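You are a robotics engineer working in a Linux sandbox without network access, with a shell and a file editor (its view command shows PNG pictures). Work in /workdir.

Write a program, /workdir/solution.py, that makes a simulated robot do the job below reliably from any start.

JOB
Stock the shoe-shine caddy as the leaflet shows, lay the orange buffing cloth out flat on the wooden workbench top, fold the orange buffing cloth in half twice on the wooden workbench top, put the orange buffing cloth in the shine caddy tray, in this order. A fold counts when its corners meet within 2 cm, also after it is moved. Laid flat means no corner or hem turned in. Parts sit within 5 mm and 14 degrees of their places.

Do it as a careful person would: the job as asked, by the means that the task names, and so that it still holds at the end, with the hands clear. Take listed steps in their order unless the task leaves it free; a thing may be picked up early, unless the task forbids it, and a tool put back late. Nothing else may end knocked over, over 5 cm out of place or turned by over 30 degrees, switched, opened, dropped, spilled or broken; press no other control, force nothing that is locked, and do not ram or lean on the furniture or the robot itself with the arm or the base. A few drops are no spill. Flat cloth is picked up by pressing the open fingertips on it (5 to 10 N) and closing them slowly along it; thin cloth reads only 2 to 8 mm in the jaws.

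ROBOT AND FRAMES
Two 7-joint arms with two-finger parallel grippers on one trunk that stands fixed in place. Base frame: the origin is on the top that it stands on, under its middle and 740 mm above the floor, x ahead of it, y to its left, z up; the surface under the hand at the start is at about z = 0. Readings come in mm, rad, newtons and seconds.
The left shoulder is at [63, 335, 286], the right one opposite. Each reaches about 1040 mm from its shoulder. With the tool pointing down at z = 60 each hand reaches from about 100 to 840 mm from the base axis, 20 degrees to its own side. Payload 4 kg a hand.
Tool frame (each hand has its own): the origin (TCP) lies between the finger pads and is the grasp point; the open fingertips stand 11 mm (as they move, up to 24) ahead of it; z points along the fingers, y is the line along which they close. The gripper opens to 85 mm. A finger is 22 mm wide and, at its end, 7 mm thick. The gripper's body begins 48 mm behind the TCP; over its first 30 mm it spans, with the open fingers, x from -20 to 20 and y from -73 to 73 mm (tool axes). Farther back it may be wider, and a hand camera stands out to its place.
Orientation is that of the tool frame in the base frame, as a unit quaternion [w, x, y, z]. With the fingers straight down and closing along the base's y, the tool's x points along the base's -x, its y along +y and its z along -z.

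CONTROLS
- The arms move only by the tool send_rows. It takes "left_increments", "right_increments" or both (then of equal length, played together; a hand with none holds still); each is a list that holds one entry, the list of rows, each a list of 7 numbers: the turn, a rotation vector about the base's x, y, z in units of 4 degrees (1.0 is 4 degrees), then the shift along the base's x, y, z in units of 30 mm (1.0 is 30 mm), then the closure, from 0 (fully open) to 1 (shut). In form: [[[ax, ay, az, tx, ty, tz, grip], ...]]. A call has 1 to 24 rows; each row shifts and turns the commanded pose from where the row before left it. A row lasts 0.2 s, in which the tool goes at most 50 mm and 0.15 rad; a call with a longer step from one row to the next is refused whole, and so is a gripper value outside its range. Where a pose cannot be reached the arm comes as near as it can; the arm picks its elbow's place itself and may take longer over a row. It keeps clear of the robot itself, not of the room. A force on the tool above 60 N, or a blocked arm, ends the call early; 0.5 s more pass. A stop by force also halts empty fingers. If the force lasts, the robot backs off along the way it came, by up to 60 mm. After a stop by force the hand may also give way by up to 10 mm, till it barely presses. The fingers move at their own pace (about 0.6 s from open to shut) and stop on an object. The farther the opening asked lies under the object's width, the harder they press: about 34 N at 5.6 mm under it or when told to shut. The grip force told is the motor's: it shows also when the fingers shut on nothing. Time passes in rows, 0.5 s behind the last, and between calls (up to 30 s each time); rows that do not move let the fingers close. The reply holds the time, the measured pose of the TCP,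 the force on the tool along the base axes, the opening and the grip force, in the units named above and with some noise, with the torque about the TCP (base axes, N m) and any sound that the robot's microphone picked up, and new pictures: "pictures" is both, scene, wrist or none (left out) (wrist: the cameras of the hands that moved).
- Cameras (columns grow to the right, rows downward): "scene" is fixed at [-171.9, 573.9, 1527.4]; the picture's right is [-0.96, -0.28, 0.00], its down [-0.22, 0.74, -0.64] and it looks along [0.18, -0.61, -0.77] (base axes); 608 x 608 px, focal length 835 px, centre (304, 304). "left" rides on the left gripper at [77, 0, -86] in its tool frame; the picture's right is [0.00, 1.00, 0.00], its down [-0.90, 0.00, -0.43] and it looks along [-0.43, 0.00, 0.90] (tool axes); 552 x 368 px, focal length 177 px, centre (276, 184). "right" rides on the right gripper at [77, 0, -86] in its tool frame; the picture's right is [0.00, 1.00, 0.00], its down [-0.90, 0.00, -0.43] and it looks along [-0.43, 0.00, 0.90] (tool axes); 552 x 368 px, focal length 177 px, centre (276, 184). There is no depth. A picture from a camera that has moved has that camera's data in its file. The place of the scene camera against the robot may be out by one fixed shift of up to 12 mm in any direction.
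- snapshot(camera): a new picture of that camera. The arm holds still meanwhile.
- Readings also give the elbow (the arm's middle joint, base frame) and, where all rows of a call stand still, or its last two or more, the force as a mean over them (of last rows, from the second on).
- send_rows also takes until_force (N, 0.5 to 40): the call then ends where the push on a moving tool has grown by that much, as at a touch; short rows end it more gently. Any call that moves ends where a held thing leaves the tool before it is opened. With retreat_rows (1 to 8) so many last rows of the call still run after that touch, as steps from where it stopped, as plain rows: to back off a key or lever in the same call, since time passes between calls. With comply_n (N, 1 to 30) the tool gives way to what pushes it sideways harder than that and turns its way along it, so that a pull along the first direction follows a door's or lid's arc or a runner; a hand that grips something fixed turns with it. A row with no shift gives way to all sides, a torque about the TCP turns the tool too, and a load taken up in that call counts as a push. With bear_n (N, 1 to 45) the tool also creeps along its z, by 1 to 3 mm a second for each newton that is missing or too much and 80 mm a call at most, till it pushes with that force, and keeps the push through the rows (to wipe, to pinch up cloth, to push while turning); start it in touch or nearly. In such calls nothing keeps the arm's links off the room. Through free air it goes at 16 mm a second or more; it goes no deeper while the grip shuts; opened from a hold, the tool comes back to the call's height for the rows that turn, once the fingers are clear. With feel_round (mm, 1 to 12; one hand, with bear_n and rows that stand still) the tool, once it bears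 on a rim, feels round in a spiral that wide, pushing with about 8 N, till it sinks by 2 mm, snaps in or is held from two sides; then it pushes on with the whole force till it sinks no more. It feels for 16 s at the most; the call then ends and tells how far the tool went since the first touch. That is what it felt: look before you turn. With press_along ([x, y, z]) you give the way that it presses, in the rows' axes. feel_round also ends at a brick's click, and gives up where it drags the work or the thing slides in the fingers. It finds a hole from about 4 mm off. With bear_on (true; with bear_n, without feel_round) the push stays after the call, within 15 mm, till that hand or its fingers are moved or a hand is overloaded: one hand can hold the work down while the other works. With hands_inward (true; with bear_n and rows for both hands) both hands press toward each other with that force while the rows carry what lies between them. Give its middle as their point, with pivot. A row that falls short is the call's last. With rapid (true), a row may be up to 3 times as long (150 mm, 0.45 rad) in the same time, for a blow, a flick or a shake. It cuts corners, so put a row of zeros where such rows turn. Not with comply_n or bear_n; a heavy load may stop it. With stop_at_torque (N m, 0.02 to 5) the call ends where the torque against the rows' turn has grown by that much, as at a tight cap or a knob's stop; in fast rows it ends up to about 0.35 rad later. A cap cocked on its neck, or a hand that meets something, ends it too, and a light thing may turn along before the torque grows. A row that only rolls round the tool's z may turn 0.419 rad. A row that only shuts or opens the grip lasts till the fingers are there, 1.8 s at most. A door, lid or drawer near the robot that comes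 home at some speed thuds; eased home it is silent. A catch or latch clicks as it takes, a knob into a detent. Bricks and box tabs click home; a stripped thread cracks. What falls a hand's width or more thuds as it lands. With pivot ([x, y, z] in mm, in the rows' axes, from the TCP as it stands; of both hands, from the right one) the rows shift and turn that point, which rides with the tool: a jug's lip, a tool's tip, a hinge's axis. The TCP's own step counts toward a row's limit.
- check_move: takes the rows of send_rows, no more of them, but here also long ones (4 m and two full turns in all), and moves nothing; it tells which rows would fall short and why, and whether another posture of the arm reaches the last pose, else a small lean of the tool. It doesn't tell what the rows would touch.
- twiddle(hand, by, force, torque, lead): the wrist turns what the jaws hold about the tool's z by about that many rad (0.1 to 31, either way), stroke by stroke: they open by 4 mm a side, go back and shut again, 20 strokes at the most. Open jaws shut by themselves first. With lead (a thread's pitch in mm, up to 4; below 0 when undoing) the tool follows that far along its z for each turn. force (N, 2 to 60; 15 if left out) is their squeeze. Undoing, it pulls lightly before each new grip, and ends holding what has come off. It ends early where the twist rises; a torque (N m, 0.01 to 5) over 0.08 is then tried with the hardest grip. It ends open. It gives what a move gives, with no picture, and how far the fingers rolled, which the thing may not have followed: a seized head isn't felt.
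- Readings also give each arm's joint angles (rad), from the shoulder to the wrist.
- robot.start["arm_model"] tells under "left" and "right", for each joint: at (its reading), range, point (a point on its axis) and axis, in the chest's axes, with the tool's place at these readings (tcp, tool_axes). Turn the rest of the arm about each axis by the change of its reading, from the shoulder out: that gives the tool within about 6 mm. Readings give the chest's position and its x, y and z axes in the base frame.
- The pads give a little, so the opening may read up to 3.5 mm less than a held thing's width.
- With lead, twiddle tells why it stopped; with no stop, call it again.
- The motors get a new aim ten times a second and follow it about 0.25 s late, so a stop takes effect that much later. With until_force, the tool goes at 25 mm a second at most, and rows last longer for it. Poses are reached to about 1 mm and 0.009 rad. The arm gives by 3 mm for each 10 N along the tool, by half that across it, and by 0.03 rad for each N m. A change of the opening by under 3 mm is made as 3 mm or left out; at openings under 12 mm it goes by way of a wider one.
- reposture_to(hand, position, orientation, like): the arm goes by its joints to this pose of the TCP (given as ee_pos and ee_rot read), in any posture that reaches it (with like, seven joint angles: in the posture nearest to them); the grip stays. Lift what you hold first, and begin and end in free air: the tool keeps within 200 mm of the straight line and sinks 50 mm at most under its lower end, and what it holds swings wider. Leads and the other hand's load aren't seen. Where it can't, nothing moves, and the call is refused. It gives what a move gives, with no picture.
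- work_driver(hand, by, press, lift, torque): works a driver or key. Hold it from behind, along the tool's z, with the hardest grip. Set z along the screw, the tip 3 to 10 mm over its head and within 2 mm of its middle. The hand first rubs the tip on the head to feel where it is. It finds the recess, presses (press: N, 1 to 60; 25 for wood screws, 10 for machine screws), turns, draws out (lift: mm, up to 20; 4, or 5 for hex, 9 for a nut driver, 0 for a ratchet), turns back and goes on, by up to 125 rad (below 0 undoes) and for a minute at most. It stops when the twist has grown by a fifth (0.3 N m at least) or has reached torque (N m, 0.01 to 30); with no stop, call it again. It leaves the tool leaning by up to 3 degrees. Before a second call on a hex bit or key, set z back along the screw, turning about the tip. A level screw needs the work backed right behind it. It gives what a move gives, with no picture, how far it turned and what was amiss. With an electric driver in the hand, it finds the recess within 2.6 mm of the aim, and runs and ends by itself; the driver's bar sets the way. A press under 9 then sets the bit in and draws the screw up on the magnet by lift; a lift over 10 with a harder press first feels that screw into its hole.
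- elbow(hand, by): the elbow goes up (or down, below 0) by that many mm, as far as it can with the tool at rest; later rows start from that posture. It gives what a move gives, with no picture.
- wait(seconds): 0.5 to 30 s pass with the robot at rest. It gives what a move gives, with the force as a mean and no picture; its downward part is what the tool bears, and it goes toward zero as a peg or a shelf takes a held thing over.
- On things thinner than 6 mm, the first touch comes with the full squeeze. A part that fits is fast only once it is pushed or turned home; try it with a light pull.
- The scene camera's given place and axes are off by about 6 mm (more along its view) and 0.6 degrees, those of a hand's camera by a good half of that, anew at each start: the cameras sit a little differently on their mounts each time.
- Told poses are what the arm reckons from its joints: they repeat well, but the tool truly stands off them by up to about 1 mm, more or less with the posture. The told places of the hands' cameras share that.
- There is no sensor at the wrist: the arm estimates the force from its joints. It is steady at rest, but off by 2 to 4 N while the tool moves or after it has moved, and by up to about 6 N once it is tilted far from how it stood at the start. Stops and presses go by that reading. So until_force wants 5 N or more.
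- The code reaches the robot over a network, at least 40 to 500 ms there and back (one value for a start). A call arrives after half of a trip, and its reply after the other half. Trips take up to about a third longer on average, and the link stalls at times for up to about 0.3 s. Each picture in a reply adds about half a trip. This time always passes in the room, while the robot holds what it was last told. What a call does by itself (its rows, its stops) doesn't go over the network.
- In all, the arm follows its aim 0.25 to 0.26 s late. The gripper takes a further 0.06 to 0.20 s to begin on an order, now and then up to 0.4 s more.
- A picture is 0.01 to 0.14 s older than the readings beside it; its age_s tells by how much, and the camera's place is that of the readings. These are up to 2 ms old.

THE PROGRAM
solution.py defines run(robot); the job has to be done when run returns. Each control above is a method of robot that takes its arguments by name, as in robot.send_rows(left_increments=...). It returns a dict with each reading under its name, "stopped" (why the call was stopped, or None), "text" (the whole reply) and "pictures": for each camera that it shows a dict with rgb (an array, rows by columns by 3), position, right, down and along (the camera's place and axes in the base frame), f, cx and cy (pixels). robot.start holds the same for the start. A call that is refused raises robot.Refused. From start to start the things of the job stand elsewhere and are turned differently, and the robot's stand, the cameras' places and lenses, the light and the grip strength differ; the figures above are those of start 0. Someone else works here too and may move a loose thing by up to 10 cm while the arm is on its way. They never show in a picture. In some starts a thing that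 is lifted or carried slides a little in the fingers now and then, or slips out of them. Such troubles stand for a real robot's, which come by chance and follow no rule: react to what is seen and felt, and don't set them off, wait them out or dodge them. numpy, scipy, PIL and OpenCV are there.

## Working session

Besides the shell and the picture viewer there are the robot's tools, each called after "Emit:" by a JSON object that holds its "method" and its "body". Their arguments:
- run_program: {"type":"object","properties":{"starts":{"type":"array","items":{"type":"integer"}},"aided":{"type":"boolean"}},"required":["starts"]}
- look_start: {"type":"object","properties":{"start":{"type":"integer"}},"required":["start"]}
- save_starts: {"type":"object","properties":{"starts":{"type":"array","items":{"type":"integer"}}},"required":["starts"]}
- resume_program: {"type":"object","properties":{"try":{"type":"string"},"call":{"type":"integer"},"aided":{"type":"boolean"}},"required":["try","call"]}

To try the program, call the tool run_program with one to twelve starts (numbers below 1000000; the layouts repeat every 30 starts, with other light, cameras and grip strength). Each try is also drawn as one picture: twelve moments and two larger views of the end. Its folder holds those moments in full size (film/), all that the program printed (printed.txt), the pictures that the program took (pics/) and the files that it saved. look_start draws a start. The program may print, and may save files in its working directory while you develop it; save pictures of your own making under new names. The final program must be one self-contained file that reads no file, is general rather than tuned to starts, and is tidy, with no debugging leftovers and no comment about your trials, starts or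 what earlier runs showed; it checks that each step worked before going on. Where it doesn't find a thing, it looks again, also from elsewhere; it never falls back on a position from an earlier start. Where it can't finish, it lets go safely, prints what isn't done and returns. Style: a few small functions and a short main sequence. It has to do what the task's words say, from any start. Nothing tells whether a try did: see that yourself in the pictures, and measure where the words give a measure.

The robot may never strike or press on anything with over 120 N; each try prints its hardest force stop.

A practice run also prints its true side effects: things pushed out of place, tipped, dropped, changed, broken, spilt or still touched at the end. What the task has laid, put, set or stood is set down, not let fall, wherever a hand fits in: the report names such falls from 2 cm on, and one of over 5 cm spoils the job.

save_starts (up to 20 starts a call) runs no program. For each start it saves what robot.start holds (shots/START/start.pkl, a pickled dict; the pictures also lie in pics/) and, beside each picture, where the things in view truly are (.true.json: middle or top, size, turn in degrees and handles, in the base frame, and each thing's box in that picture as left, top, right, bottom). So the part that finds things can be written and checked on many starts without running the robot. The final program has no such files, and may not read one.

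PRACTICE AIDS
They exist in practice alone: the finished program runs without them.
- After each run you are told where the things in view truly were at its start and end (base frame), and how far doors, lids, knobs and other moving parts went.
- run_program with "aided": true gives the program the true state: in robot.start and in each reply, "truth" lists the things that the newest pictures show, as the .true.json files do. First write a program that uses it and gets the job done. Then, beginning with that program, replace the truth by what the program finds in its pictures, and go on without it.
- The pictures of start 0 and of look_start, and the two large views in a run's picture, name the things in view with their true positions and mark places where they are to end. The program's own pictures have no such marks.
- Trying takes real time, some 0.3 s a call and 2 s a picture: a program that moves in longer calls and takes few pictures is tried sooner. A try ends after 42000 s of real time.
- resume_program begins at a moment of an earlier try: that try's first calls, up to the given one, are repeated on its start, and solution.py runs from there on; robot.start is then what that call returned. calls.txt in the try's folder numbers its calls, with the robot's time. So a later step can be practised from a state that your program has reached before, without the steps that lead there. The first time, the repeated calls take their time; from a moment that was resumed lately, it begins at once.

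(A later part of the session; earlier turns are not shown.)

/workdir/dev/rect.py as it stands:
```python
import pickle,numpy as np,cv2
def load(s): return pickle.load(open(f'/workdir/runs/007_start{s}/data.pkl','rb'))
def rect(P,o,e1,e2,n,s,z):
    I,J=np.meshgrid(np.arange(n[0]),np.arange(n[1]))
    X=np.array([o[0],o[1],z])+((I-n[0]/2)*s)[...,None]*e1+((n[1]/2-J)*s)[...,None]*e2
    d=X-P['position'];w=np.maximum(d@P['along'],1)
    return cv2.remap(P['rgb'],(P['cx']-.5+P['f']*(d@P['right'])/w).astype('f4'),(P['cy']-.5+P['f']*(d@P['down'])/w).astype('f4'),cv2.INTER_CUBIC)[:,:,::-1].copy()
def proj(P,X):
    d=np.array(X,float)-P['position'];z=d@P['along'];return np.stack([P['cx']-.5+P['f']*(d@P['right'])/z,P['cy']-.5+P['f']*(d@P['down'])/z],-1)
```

```bash
cd /workdir && cat dev/p4_stock.py dev/p4b_leaflet.py
```

```text
# ---------------------------------------------------------------- stocking the caddy

SLAB = Solid([0, 0, -500], [3000, 3000, 500])
SHY = 2.5  # a part is planned to stand so far over what it is set on
SPINS = np.radians(np.arange(0, 360, 10))


def survey(hands):
    """Looks the bench over, finds what stands on it and calibrates the right hand's camera."""
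    hand, solids, views = hands[1], robot_solids(hands), []
    move({hand: hand.eased(at_height(hand.pos, 400), hand.rot, solids)[:2] for hand in hands})
    stand_by(hands[0])
    for x, y, yaw in ((300, -620, 1.6), (300, -250, 3.1), (230, -100, 3.1), (480, -420, 2.4), (150, -700, 2.2), (330, 0, 3.8)):
        views.append(look_from(hand, np.array([x, y, 430.0]), yaw, solids, high=True))
        wood = wood_tone(views)
        caddy = len(views) > 2 and find_caddy(views, wood)
        leaflet = caddy and find_leaflet(views, wood, caddy.yaw)
        if leaflet:
            break
    else:
        raise Unfinished('the caddy and the leaflet are not both to be seen')
    solids = Bench(hands, views, wood, caddy, leaflet).solids
    near = [look_from(hand, caddy.world(place), caddy.yaw + turned, solids, high=turned > 4)
            for place, turned in (((30, -70, 190), 4.5), ((60, -110, 160), 3.1), ((20, -130, 180), 1.8), ((170, -20, 260), 3.1))]
    hand.mount, caddy, quality = calibrate(near, caddy)
    if quality < 0.3:
        raise Unfinished('the wells of the caddy are not to be made out')
    for view in views:
        view.remount(hand.mount)
    return Bench(hands, views, wood, caddy, find_leaflet(views, wood, caddy.yaw) or leaflet)


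def note_parts(bench, views, near=None):
    """Brings the places of the loose parts up to date from these views. Returns the parts that are seen."""
    placed, found = [part for part in bench.parts if seated(part, bench.caddy)], []
    for kind in KINDS:
        if kind not in [part.kind for part in placed]:
            found += filter(None, [find_part(kind, views, bench, placed + found, near)])
    note('close' if near is not None else 'parts', found, views)
    bench.furnish(bench.leaflet, found + [part for part in bench.parts if part.kind not in [new.kind for new in found]])
    return found


def find_parts(hand, bench):
    """Looks over the bench round the caddy till the places of all parts are known."""
    for place in ((190, 0), (60, 20), (330, 60), (200, 200), (-180, 120)):
        if len(bench.parts) < len(KINDS):
            note_parts(bench, [look_from(hand, bench.caddy.world([*np.add(place, (u, v)), 320]), bench.caddy.yaw + np.pi - v / 300,
                                         bench.solids, high=v > 0) for u, v in ((0, 70), (-70, -15), (0, -100))])


def locate(hand, bench, kind):
    """The part as it is seen from two sides close by, and the two views."""
    for turns in ((1.2, -1.2), (0.9, -0.6), (1.6, -1.5)):
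        find_parts(hand, bench)
        middle = (bench.part(kind) or Part(kind, bench.caddy.world(kind.well), UP)).at(kind.mark[0])
        views = [look_from(hand, at_height(middle, 165), bearing(hand.shoulder - middle) + turned, bench.solids, turned > 0)
                 for turned in turns]
        bench.furnish(bench.leaflet, bench.others(kind))
        note_parts(bench, views, middle)
        if bench.part(kind):
            return bench.part(kind), views
    raise Unfinished(f'the {kind.name} is not to be seen')


def seated(part, caddy):
    off = part.foot - caddy.world(part.kind.well)
    return np.hypot(*off[:2]) < 3.5 and abs(off[2]) < 5 and part.axis[2] > np.cos(0.17)


def grasp_on(part, spin, pitch, depth):
    """The pose that holds a part so far in from the fingertips, pitched against its axis and spun about it."""
    rot = part.axes @ pointing(spin, pitch)
    return part.at(part.kind.grip) - (tip_ahead(part.kind.width) - depth) * rot[..., 2], rot


def best_spins(hand, pos, rot, gaps, back, solids, least):
    """The indices and the merits of the best of these poses, which have to leave room also so far back."""
    room = np.min([hand.room(pos + share * back, rot, gap, solids) for gap in gaps for share in (0, 0.2, 1)], axis=0)
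    merit = 30 * np.log(np.clip(room, 0.1, 4 * least) / least) + np.minimum(hand.posture(pos, rot)[2], 25) - 30 * arccos(-rot[:, 2, 2])
    return [(k, merit[k]) for k in np.argsort(-merit) if room[k] > least][:8]


def transfers_for(hand, part, goal, solids, opening):
    """The ways to take a part to its goal, best first, as (grasp, pose over the goal)."""
    kind, found = part.kind, []
    pitches = np.radians(range(-30, 31, 6) if kind.flat else range(-90, 91, 15))
    for pitch, depth in product(pitches, (7, 4.5, 2) if kind.flat else (16, 10, 5)):
        take, give = (grasp_on(place, SPINS, pitch, depth) for place in (part, goal))
        takes = best_spins(hand, *take, (kind.width, opening), -70 * take[1][..., 2], solids, 2.5)
        gives = best_spins(hand, *give, (kind.width + 5,), 60 * UP, solids, 1.0) if takes else []
        twists = [hand.posture(*poses)[1][:, 6] for poses in (take, give)]
        found += [(a + b + 3 * min(depth, 12) - 15 * abs(pitch) - 8 * abs(twists[0][i] - twists[1][j]),
                   (SPINS[i], pitch, depth), (give[0][j], give[1][j])) for (i, a), (j, b) in product(takes, gives)]
    return [transfer[1:] for transfer in sorted(found, key=lambda transfer: -transfer[0])]


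def carry_way(hand, part, take, give, solids):
    """The lowest way on which the hand and the part in it clear everything, or None."""
    held = (part.at(np.linspace(12, part.kind.length - 12, 3)) - take[0]) @ take[1]
    for up in (45, 75, 110, 150, 200):
        way = [(at_height(pos, max(take[0][2], give[0][2]) + up), rot) for pos, rot in (take, give)]
        pos, rot = poses_along(hand, way)
        if min(hand.room(pos, rot, part.kind.width, solids).min(),
               clearance(held @ rot.transpose(0, 2, 1) + pos[:, None], part.kind.width / 2, solids).min()) > 8:
            return way + [(give[0] + 32 * UP, give[1])]
    return None


def reach_for(hand, part, goals, solids):
    """Takes the open hand before the part, so that the arm can bring it to one of the goals. Returns the plan."""
    for goal, opening in product(goals, part.kind.width + np.array([28, 10])):
        tried = 0
        for grasp, give in transfers_for(hand, part, goal, solids, opening)[:60]:
            take = grasp_on(part, *grasp)
            way = tried < 4 and carry_way(hand, part, take, give, solids)
            if way:
                tried, hand.opening = tried + 1, opening
                if (travel(hand, (take[0] - 70 * take[1][:, 2], take[1]), solids + [part.solid()], high=tried > 1)
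                        and can_move(*[{hand: pose} for pose in [take] + way + [give]])):
                    note('plan', grasp, take, give, way)
                    return grasp, way, goal
    return None


def pick_up(hand, bench, part, views, grasp):
    """Looks once more and takes the part. Returns it as it sits in the tool's frame, or None."""
    view, spread = hand.look(), [2, 2, 3, 0.08, 0.08, 0.08]
    alone, quality = fit_part(part, [view], bench.caddy, spread, (6, 4, 3, 2))
    seen = fit_part(part, views + [view], bench.caddy, spread, (5, 4, 3, 2, 2))[0]
    note('near', [alone, seen], [view], quality)
    if quality < 0.35:
        return None
    rot = turn(np.cross(part.axis, seen.axis)) @ hand.rot
    pos = seen.at(seen.kind.grip) - (tip_ahead(seen.kind.width) - grasp[2]) * rot[:, 2]
    if move({hand: (pos - 45 * rot[:, 2], rot)}, step=20) and move({hand: (pos, rot)}, step=5, until_force=10):
        grip([hand], 0)
        if abs(hand.gap - part.kind.width + 2) < 5:
            held = seen.placed(-hand.rot.T @ hand.pos, hand.rot.T)
            return Part(held.kind, held.foot * [1, 0, 1], held.axis * [1, 0, 1])
    return None


def seat(hand, bench, held, goal):
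    """Sees how the part sits in the fingers, and lowers it to its goal, feeling for the well if it meets the rim."""
    view, expected = hand.look(), held.placed(hand.pos, hand.rot)
    fits = [fit_part(Part(held.kind, expected.foot - slid * UP, expected.axis), [view], bench.caddy,
                     [3, 0.3, 3, 0.01, 0.08, 0.01], (9, 6, 4, 3, 2, 2), hand.rot) for slid in (0, 5, 10)]
    part, quality = max(fits, key=lambda fit: fit[1])
    note('held', [expected, part], [view], quality)
    part = part if quality > max(0.3, 0.15 + fit_part(expected, [view], bench.caddy, [1e-3] * 6, (2, 2, 2))[1]) else expected
    righted = turn(np.cross(part.axis, goal.axis))
    pos, rot = goal.foot - SHY * UP + righted @ (hand.pos - part.foot), righted @ hand.rot
    if not move({hand: (pos + 18 * UP, rot)}, step=10):
        return
    move({hand: (pos - UP, rot)}, step=2, until_force=6)
    note('down', hand.pos - pos)
    if hand.pos[2] > pos[2] + 6 and hand.gap > 10:
        grip([hand], 0, rows=2, bear_n=7, feel_round=4, press_along=[0, 0, -1])
        note('felt', hand.pos - pos)


def lay_bys(hand, bench, goal, solids):
    """Free places behind the caddy where a part can be put down and from which it can be taken to its goal."""
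    kind, places = goal.kind, []
    for (u, z), v in product(((172, 12), (300, 0)), (-100, 0, 100)):
        for axis in [UP] if kind.flat else heading(bench.caddy.yaw + np.radians([120, 180, 240])):
            middle = bench.caddy.world([u, v, z + SHY + min(kind.width, kind.length) / 2])
            place = Part(kind, middle - kind.length / 2 * axis, axis)
            if all(part.solid().distance(middle) > 65 for part in bench.parts):
                places.append((len(transfers_for(hand, place, goal, solids, kind.width + 28)), place))
    return [place for count, place in sorted(places, key=lambda place: -place[0])[:4] if count]


def stock(hand, bench, kind):
    """Puts a part in its well, by way of another place if need be, and goes on till it is seen to sit there."""
    well = Part(kind, bench.caddy.world(kind.well) + SHY * UP, UP)
    for _ in range(8):
        part, views = locate(hand, bench, kind)
        if seated(part, bench.caddy):
            return
        others = bench.others(kind)
        solids = [SLAB] + bench.standing + [other.solid() for other in others]
        plan = reach_for(hand, part, [well], solids) or reach_for(hand, part, lay_bys(hand, bench, well, solids), solids)
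        if not plan:
            raise Unfinished(f'the hand cannot get at the {kind.name}')
        grasp, way, goal = plan
        held = pick_up(hand, bench, part, views, grasp)
        if held and move(*[{hand: pose} for pose in way], step=25):
            seat(hand, bench, held, goal)
            bench.furnish(bench.leaflet, others + [goal])
        grip([hand], max(hand.opening, kind.width + 5), rows=3)
        shift([hand], 70 * UP, step=12)
    raise Unfinished(f'the {kind.name} does not sit in its well')


# ---------------------------------------------------------------- making room

def look_for_leaflet(hands, bench, guess):
    """Brings the leaflet's place up to date."""
    stand_by(hands[0])
    views = []
    for u in (-120, 60, -330, 200):
        views.append(look_from(hands[1], guess.world([u, -150, 400]), guess.yaw - np.pi / 2, bench.fixed, high=True))
        leaflet = find_leaflet(views, bench.wood, bench.caddy.yaw)
        if leaflet:
            note('leaflet', leaflet, guess, views)
            return bench.furnish(leaflet, bench.parts)
    raise Unfinished('the leaflet is not to be seen')


def slides_of(hands, start, goal, solids):
    """The ways to set a hand's fingertips on an end of the leaflet's foot and slide it, the farthest first.

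    Each is the hand, the leaflet's places on the way and the hand's poses there.
    """
    angle = wrapped(goal.yaw - start.yaw)
    angle *= abs(angle) > 0.25 or np.linalg.norm(goal.origin - start.origin) > 100  # a short slide hardly turns it
    states = np.linspace([*start.origin[:2], start.yaw], [*goal.origin[:2], start.yaw + angle], 21)
    places, found = [Frame(*state) for state in states], []
    for (hand, idle), (end, yaw), pitch in product((hands, hands[::-1]), ((-1, 0), (1, np.pi)), (0.4, 0.6)):
        rot = pointing(yaw, pitch)
        pos = [end * 195, 40, 2 + 11 * np.sin(pitch)] - tip_ahead(64) * rot[:, 2]
        poses = [(place.world(pos), place.axes @ rot) for place in places]
        rooms = list(takewhile(lambda room: room > 6, (hand.room(*pose, 64, solids + [idle.at_rest(), plate_of(place)])
                                                       for place, pose in zip(places, poses))))
        if len(rooms) > 2:
            found.append((len(rooms) + min(min(rooms), 15) / 15 - 2 * pitch, hand, places[:len(rooms)], poses[:len(rooms)]))
    return [slide[1:] for slide in sorted(found, key=lambda slide: -slide[0])]


def slide_leaflet(hands, bench, goal, within):
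    """Slides the leaflet by its foot to the goal, in as many goes as that takes."""
    place = bench.leaflet
    for _ in range(6):
        look_for_leaflet(hands, bench, place)
        if np.linalg.norm(bench.leaflet.origin - goal.origin) < within and abs(wrapped(bench.leaflet.yaw - goal.yaw)) < 0.3:
            return
        for hand, places, poses in slides_of(hands, bench.leaflet, goal, bench.fixed):
            (pos, rot), hand.opening = poses[0], 64
            stand_by(hands[hand is hands[0]])
            if travel(hand, (pos + rot @ [12, 0, -100], rot), bench.solids, high=True) and can_move({hand: poses[0]}, {hand: poses[-1]}):
                break
        else:
            break
        if move({hand: (pos + 4 * UP, rot)}, step=12) and grip([hand], 64, rows=5, bear_n=13, press_along=[0, 0, -1]):
            place, (end, turned) = places[-1], poses[-1]
            move({hand: (at_height(end, hand.pos[2]), turned)}, step=18)
        grip([hand], 70)
        for way in (12 * UP, hand.rot @ [6, 0, -50], hand.rot @ [6, 0, -50]):
            shift([hand], way, step=14)
        rise([hand], bench.fixed + [plate_of(place)])
    raise Unfinished('the leaflet cannot be slid to its place')
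```

```bash
cd /workdir && cat dev/p0_head.py && grep -n "^def \|^class \|^    def \|^[A-Z_]* *[,=]" dev/p1_view.py dev/p3_find.py | cut -c1-170 && sed -n '/^class Bench/,/^def /p' dev/p3_find.py
```

```text
"""Stocks the shoe-shine caddy, then lays the buffing cloth flat, folds it twice and puts it in the tray.

Lengths are in mm and angles in rad, in the robot's base frame unless a name says otherwise.
"""
from contextlib import suppress
from itertools import combinations, permutations, product, takewhile

import cv2
import numpy as np
from scipy import ndimage
from scipy.spatial.transform import Rotation

UP = np.array([0.0, 0.0, 1.0])
EDGE_STRENGTH = 0.5
OPEN = 85.0
UPPER_ARM, FOREARM, HAND = 421.0, 314.0, 310.0


dev/p1_view.py:3:def unit(v):
dev/p1_view.py:8:def dot(a, b):
dev/p1_view.py:12:def arccos(value):
dev/p1_view.py:16:def wrapped(angle):
dev/p1_view.py:20:def times(lengths, vectors):
dev/p1_view.py:24:def turn(rotvec):
dev/p1_view.py:29:def between(a, b):
dev/p1_view.py:34:def heading(angle):
dev/p1_view.py:38:def bearing(v):
dev/p1_view.py:42:def at_height(point, z):
dev/p1_view.py:46:class Frame:
dev/p1_view.py:49:    def __init__(self, x, y, yaw):
dev/p1_view.py:52:    def world(self, local):
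dev/p1_view.py:55:    def local(self, world):
dev/p1_view.py:59:class View:
dev/p1_view.py:62:    def __init__(self, picture, pos, rot, gap, mount):
dev/p1_view.py:76:    def remount(self, mount):
dev/p1_view.py:80:    def project(self, points):
dev/p1_view.py:84:    def at(self, image, points):
dev/p1_view.py:87:    def sees(self, points):
dev/p1_view.py:90:    def drawn(self, edges, shown=True):
dev/p1_view.py:95:def sample(image, pixels):
dev/p1_view.py:103:def line(a, b, count):
dev/p1_view.py:110:def circle(centre, radius, count):
dev/p1_view.py:117:def placed(edges, axes, origin):
dev/p1_view.py:123:def nearest_edges(image, pixels, normals, reach):
dev/p1_view.py:138:def fit_edges(outline, guess, spread, images, reaches):
dev/p1_view.py:168:def edge_image(rgb):
dev/p1_view.py:174:def tones(rgb):
dev/p3_find.py:5:ANY = (-9, 9)
dev/p3_find.py:6:COLOURS = {  # ranges of the four tones, counted from those of the bench's wood
dev/p3_find.py:16:WELLS = np.array([[-74, -110.4, 18.7], [-10.5, -110.4, 18.7], [44, -110.4, 18.7], [87, -110.4, 18.7]])
dev/p3_find.py:17:WELL_RADII, BLOCK_TOP, RIM = (27.9, 27.9, 18.9, 10.9), 28.0, 44.0
dev/p3_find.py:18:LEAFLET = np.array([[-210, -96, 0], [210, -96, 0], [210, 57, 265], [-210, 57, 265]])
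dev/p3_find.py:21:class Plan:
dev/p3_find.py:24:    def __init__(self, cell, corner, size):
dev/p3_find.py:29:    def place(self, pixels):
dev/p3_find.py:33:    def at(self, grid, points):
dev/p3_find.py:37:PLAN = Plan(2.0, (-150, -1150), (1120, 1650))
dev/p3_find.py:40:def wood_tone(views):
dev/p3_find.py:46:def coloured(view, wood, *names):
dev/p3_find.py:53:def pooled(views, images, points, least=1):
dev/p3_find.py:59:def largest_patch(mask):
dev/p3_find.py:64:def caddy_edges():
dev/p3_find.py:73:def finger_edges(view):
dev/p3_find.py:81:def fit_frame(frame, edges, views, spread, reaches, shown=lambda view, points: True):
dev/p3_find.py:83:    def outline(x):
dev/p3_find.py:93:def find_caddy(views, wood):
dev/p3_find.py:105:def find_leaflet(views, wood, facing):
dev/p3_find.py:124:def calibrate(views, caddy):
dev/p3_find.py:130:    def fingers_drawn(x):
dev/p3_find.py:134:    def all_drawn(x):
dev/p3_find.py:148:def depth_in(cells):
dev/p3_find.py:153:class Heap:
dev/p3_find.py:156:    def __init__(self, cells):
dev/p3_find.py:159:    def distance(self, points):
dev/p3_find.py:164:def plate_of(leaflet):
dev/p3_find.py:168:class Bench:
dev/p3_find.py:171:    def __init__(self, hands, views, wood, caddy, leaflet):
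dev/p3_find.py:193:    def part(self, kind):
dev/p3_find.py:196:    def others(self, kind):
dev/p3_find.py:199:    def furnish(self, leaflet, parts):
dev/p3_find.py:207:class Kind:
dev/p3_find.py:214:    def __init__(self, name, well, profile, rings, mark, colours, grip):
dev/p3_find.py:220:    def radius(self, height):
dev/p3_find.py:224:TIN = [(0, 27), (24, 27)], [(24, 21.6)], (24, 25)
dev/p3_find.py:225:KINDS = [
dev/p3_find.py:234:class Part:
dev/p3_find.py:237:    def __init__(self, kind, foot, axis):
dev/p3_find.py:242:    def at(self, height):
dev/p3_find.py:245:    def placed(self, pos, rot):
dev/p3_find.py:248:    def solid(self):
dev/p3_find.py:251:    def hides(self, points, eye):
dev/p3_find.py:256:    def edges(self, eye):
dev/p3_find.py:268:def in_caddy(caddy, points):
dev/p3_find.py:272:def fit_part(part, views, caddy, spread, reaches, axes=np.eye(3)):
dev/p3_find.py:274:    def moved(x, points, ways):
dev/p3_find.py:278:    def outline(x):
dev/p3_find.py:292:def marks_of(kind, views, bench, near):
dev/p3_find.py:315:def find_part(kind, views, bench, others, near=None):
class Bench:
    """What stands on the bench, as solids to keep clear of, and the middle of the room between the caddy and the shirt."""

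    def __init__(self, hands, views, wood, caddy, leaflet):
        def box(u, v, top):
            return Solid(caddy.world([np.mean(u), np.mean(v), 0]), [np.ptp(u) / 2, np.ptp(v) / 2, top], caddy.axes)

        bare = np.max([view.at(coloured(view, wood, 'wood'), PLAN.points) for view in views], axis=0) > 0.6
        bare = largest_patch(ndimage.binary_opening(bare, iterations=4))
        blue = pooled(views, [coloured(view, wood, 'blue') for view in views], PLAN.points) > 0.3
        (start, near, _), (end, wall, _) = np.percentile(caddy.local(PLAN.points[bare]), [0.05, 99.95], axis=0)
        start = min(start, caddy.local(hands[0].shoulder)[0] - 45)
        self.wood, self.caddy, self.top = wood, caddy, box((start, end), (near, wall), 9).distance(PLAN.points) < 0
        shirt = Heap(largest_patch(ndimage.binary_opening(blue & self.top & ~bare, iterations=3)))
        self.fixed = robot_solids(hands) + [
            shirt, box((-2000, 2000), (wall, 2000), 2000), box((min(end, 530) + 20, 2000), (-2000, 2000), 2000),
            box((-2000, 2000), (-2000, near - 230), 2000), box((-2000, start - 45), (wall - 300, 2000), 2000),
            box((-120, 230), (-155, 155), 12), box((-112, 112), (-146, -70), BLOCK_TOP),
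            box((-112, 112), (-74.7, -67.7), RIM), box((-112, 112), (139, 146), RIM),
            box((-112, -105), (-74, 146), RIM), box((105, 112), (-74, 146), RIM)]
        strips = caddy.world([[(u, v, 50) for v in np.arange(wall - 470, wall - 100, 10)] for u in range(-120, -600, -5)])
        width = 5 * len(list(takewhile(lambda strip: shirt.distance(strip).min() > 0, strips)))
        self.middle = caddy.world([-120 - max(width, 360) / 2, wall - 290, 0])
        self.furnish(leaflet, [])

    def part(self, kind):
        return next((part for part in self.parts if part.kind is kind), None)

    def others(self, kind):
        return [part for part in self.parts if part.kind is not kind]

    def furnish(self, leaflet, parts):
        self.leaflet, self.parts = leaflet, parts
        self.standing = self.fixed + [plate_of(leaflet)]
        self.solids = self.standing + [part.solid() for part in parts]


# ---------------------------------------------------------------- the parts

class Kind:
    """A part that is round about its axis.

    Its profile and the rings that show on it are (height, radius) pairs; so is its mark, a patch of these colours.
    A flat part is known by the light ring printed on its lid, a long one by its outline.
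    """

    def __init__(self, name, well, profile, rings, mark, colours, grip):
        self.name, self.well, self.rings, self.mark, self.colours, self.grip = name, well, rings, mark, colours, grip
        self.heights, self.radii = np.array(profile, float).T
        self.length, self.width = self.heights[-1], 2 * self.radii.max()
        self.flat = self.length < self.width

    def radius(self, height):
        return np.interp(height, self.heights, self.radii, -1, -1)


TIN = [(0, 27), (24, 27)], [(24, 21.6)], (24, 25)
KINDS = [
    Kind('black tin', WELLS[0], *TIN, ('black', 'grey'), 17),
    Kind('tan tin', WELLS[1], *TIN, ('orange',), 17),
    Kind('bottle', WELLS[2], [(0, 18), (46, 18), (55, 12), (71, 12)], [(0, 18), (56, 12), (71, 12)], (65, 13), ('red',), 36),
    Kind('dauber', WELLS[3], [(0, 10), (38, 8.3), (55, 9.5), (62, 14), (69, 14), (70, 12.5), (86, 13.5)], [(0, 10), (70, 13), (86, 13.3)],
         (80, 13), ('black',), 65),
]


class Part:
    """A part where it is: the middle of its foot, and its axis."""

    def __init__(self, kind, foot, axis):
        self.kind, self.foot, self.axis = kind, np.array(foot, float), unit(axis)
        across = unit(np.cross(UP if abs(self.axis[2]) < 0.8 else [0, 1, 0], self.axis))
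        self.axes = np.array([across, np.cross(self.axis, across), self.axis]).T

    def at(self, height):
        return self.foot + times(height, self.axis)

    def placed(self, pos, rot):
        return Part(self.kind, pos + rot @ self.foot, rot @ self.axis)

    def solid(self):
        return Solid(self.at(self.kind.length / 2), [self.kind.width / 2, 0, self.kind.length / 2], self.axes)

    def hides(self, points, eye):
        steps = points[:, None] + np.array([1.5, 3, 6, 10, 15, 22, 30, 40, 55, 70])[:, None] * unit(eye - points)[:, None]
        x, y, height = np.moveaxis((steps - self.foot) @ self.axes, -1, 0)
        return (np.hypot(x, y) < self.kind.radius(height) - 0.3).any(1)

    def edges(self, eye):
        """The rings and the two sides that make up the part's outline as seen from the eye."""
        kind, (x, y, _) = self.kind, (eye - self.foot) @ self.axes
        edges = [circle(UP * height, radius, 3 * int(radius)) for height, radius in kind.rings]
        heights = np.arange(2, kind.length - 1, 2.5)
        for side in () if kind.flat else (-1, 1):
            out = heading(np.arctan2(y, x) + side * arccos(kind.radius(heights) / np.hypot(x, y)))
            below, above = (times(kind.radius(heights + step), out) + times(heights + step, UP) for step in (-0.5, 0.5))
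            edges.append(np.stack([(below + above) / 2, unit(above - below)], 1))
        return placed(np.concatenate(edges), self.axes, self.foot)


def in_caddy(caddy, points):
```

```bash
cd /workdir && cat dev/summ.py dev/a42.py dev/v42.py dev/grid.py dev/lib.py
```

```text
import sys,pickle,glob,numpy as np
from itertools import combinations
run=sys.argv[1]
for d in sorted(glob.glob(f'runs/{run}_start*'),key=lambda s:int(s.split('start')[1])):
    try: D=pickle.load(open(d+'/data.pkl','rb'))[0]
    except Exception as e: print(d,e); continue
    out=[]
    for r in D:
        if r['tag']=='flat': out.append(f"{r['how']}{round(100*r['open'])}")
        elif r['tag'] in('f1','f2','f3'):
            ds=sorted(round(np.linalg.norm(a-b)) for a,b in combinations(r['K'],2)); V=r['V']
            out.append(f"[{r['tag']}@{r['t']:.0f} "+(f"{ds[0]},{ds[1]} b{V.get('bias')}" if r['tag']=='f1' else f"{ds[-1]} "+(f"g{V.get('gap2')}{'two' if V.get('two') else ''}" if r['tag']=='f2' else str(V.get('tray'))))+']')
    print(d.split('start')[1]+':',' '.join(out))
from lib import *
import glob,sys
run=sys.argv[1]; stage=sys.argv[2]
for d in sorted(glob.glob(f'/workdir/runs/{run}_start*'),key=lambda s:int(s.split('start')[1])):
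    D=pickle.load(open(d+'/data.pkl','rb'))[0]
    for i,r in enumerate(D):
        if r['tag']=='carry' and r['stage']==stage and i+4<len(D):
            prev=[x for x in D[:i] if 'ring' in x][-1]
            L=Frame(*r['lane']); print('==',d.split('start')[1],r['t'],'gaps',r['gaps'],D[i+1]['gaps'],'sides',r0(Sheet(prev['ring']).sides),{k:r['V'][k] for k in ('bias','gap2')})
            c=r['tips'].mean(0)*[1,1,0]
            K0=(prev['K']-c)@L.axes; o=np.lexsort((K0[:,0],K0[:,1]>0)) if stage=='f1' else np.argsort(K0[:,0])
            print('  pre ',r0(K0[o]),'tips',r0((r['tips']-c)@L.axes))
            for x in D[i:i+5]:
                if 'tips' in x: c=x['tips'].mean(0)*([1,1,1] if x['tag']=='hang' else [1,1,0])
                if x['tag']!='open': print('  '+x['tag'][:4].ljust(4),r0((x['K'][o]-c)@L.axes))
from lib import *
import sys
run,stage=sys.argv[1:3]; tags=sys.argv[3].split(','); rows=[]
for a in sys.argv[4:]:
    s,n=(a.split(':')+['0'])[:2]
    D=pickle.load(open(f'/workdir/runs/{run}_start{s}/data.pkl','rb'))[0]
    i=[i for i,r in enumerate(D) if r['tag']=='carry' and r['stage']==stage][int(n)]
    ims=[]
    for t in tags:
        r=[x for x in D[:i] if 'ring' in x][-1] if t=='pre' else next((x for x in D[i:i+7] if x['tag']==t and x['views']),None)
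        im=r['views'][0][0]['rgb'][:,:,::-1].copy() if r else np.zeros((368,552,3),np.uint8)
        im=np.ascontiguousarray(im[20:330,76:476]); cv2.putText(im,f'{a} {t}',(4,16),0,.5,(255,255,255),1); ims.append(im)
    rows.append(np.hstack(ims))
cv2.imwrite('/workdir/view/a.jpg',np.vstack(rows),[1,90])
import sys,glob,cv2,numpy as np
# grid.py RUN scale cols starts...
run,k,cols=sys.argv[1],float(sys.argv[2]),int(sys.argv[3]); rows=[]
for s in sys.argv[4:]:
    ims=[cv2.imread(f) for f in sorted(glob.glob(f'runs/{run}_start{s}/top_*.png'))]
    if not ims: continue
    cv2.putText(ims[0],s,(4,26),0,1,(0,255,0),2)
    for i in range(0,len(ims),cols):
        part=ims[i:i+cols]; part+= [0*ims[0]]*(cols-len(part)); rows.append(np.hstack([np.pad(p,((0,2),(0,2),(0,0))) for p in part]))
cv2.imwrite('view/a.jpg',cv2.resize(np.vstack(rows),None,fx=k,fy=k,interpolation=cv2.INTER_AREA),[1,88])
import pickle, sys, os
_src = ''.join(open(f'/workdir/dev/{p}.py').read() for p in ('p0_head','p1_view','p2_arm','p3_find','p4_stock','p4b_leaflet','p5_cloth'))
exec(_src)
def r0(x): return np.round(np.asarray(x, float)).astype(int).tolist()
def r1(x): return np.round(np.asarray(x, float), 1).tolist()
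def note(*a): pass
import glob, json
from rect import load
class Stub:
    def __init__(s, n): s.start = pickle.load(open(f'/workdir/shots/{n}/start.pkl', 'rb'))
def truth_of(n):
    T = {}
    for f in glob.glob(f'/workdir/shots/{n}/pics/*.true.json'):
        t = json.load(open(f)); T.update({x['name']: x for x in (t if isinstance(t, list) else t.get('things'))})
    return T
def frame_of(t): return Frame(*t['centre'][:2], np.radians(t['yaw']))
LAYOUT_B = (2, 6, 12, 22, 24, 29)
def bench_of(n):
    m = n if n in (1,2,3,6,12,14,16,18,20,22,23,26) else 2 if n in LAYOUT_B else 1
    D, T = load(m); hands = [Hand(Stub(n), s) for s in ('left', 'right')]
    v = [View(d['pic'], d['pos'], d['rot'] if np.shape(d['rot']) == (3, 3) else Rotation.from_quat(np.roll(d['rot'], -1)).as_matrix(), 85, np.zeros(6)) for d in D if d['side'] == 'right']
    return hands, Bench(hands, v, wood_tone(v), frame_of(T['wooden shine caddy']), frame_of(truth_of(n)['caddy leaflet']))
```

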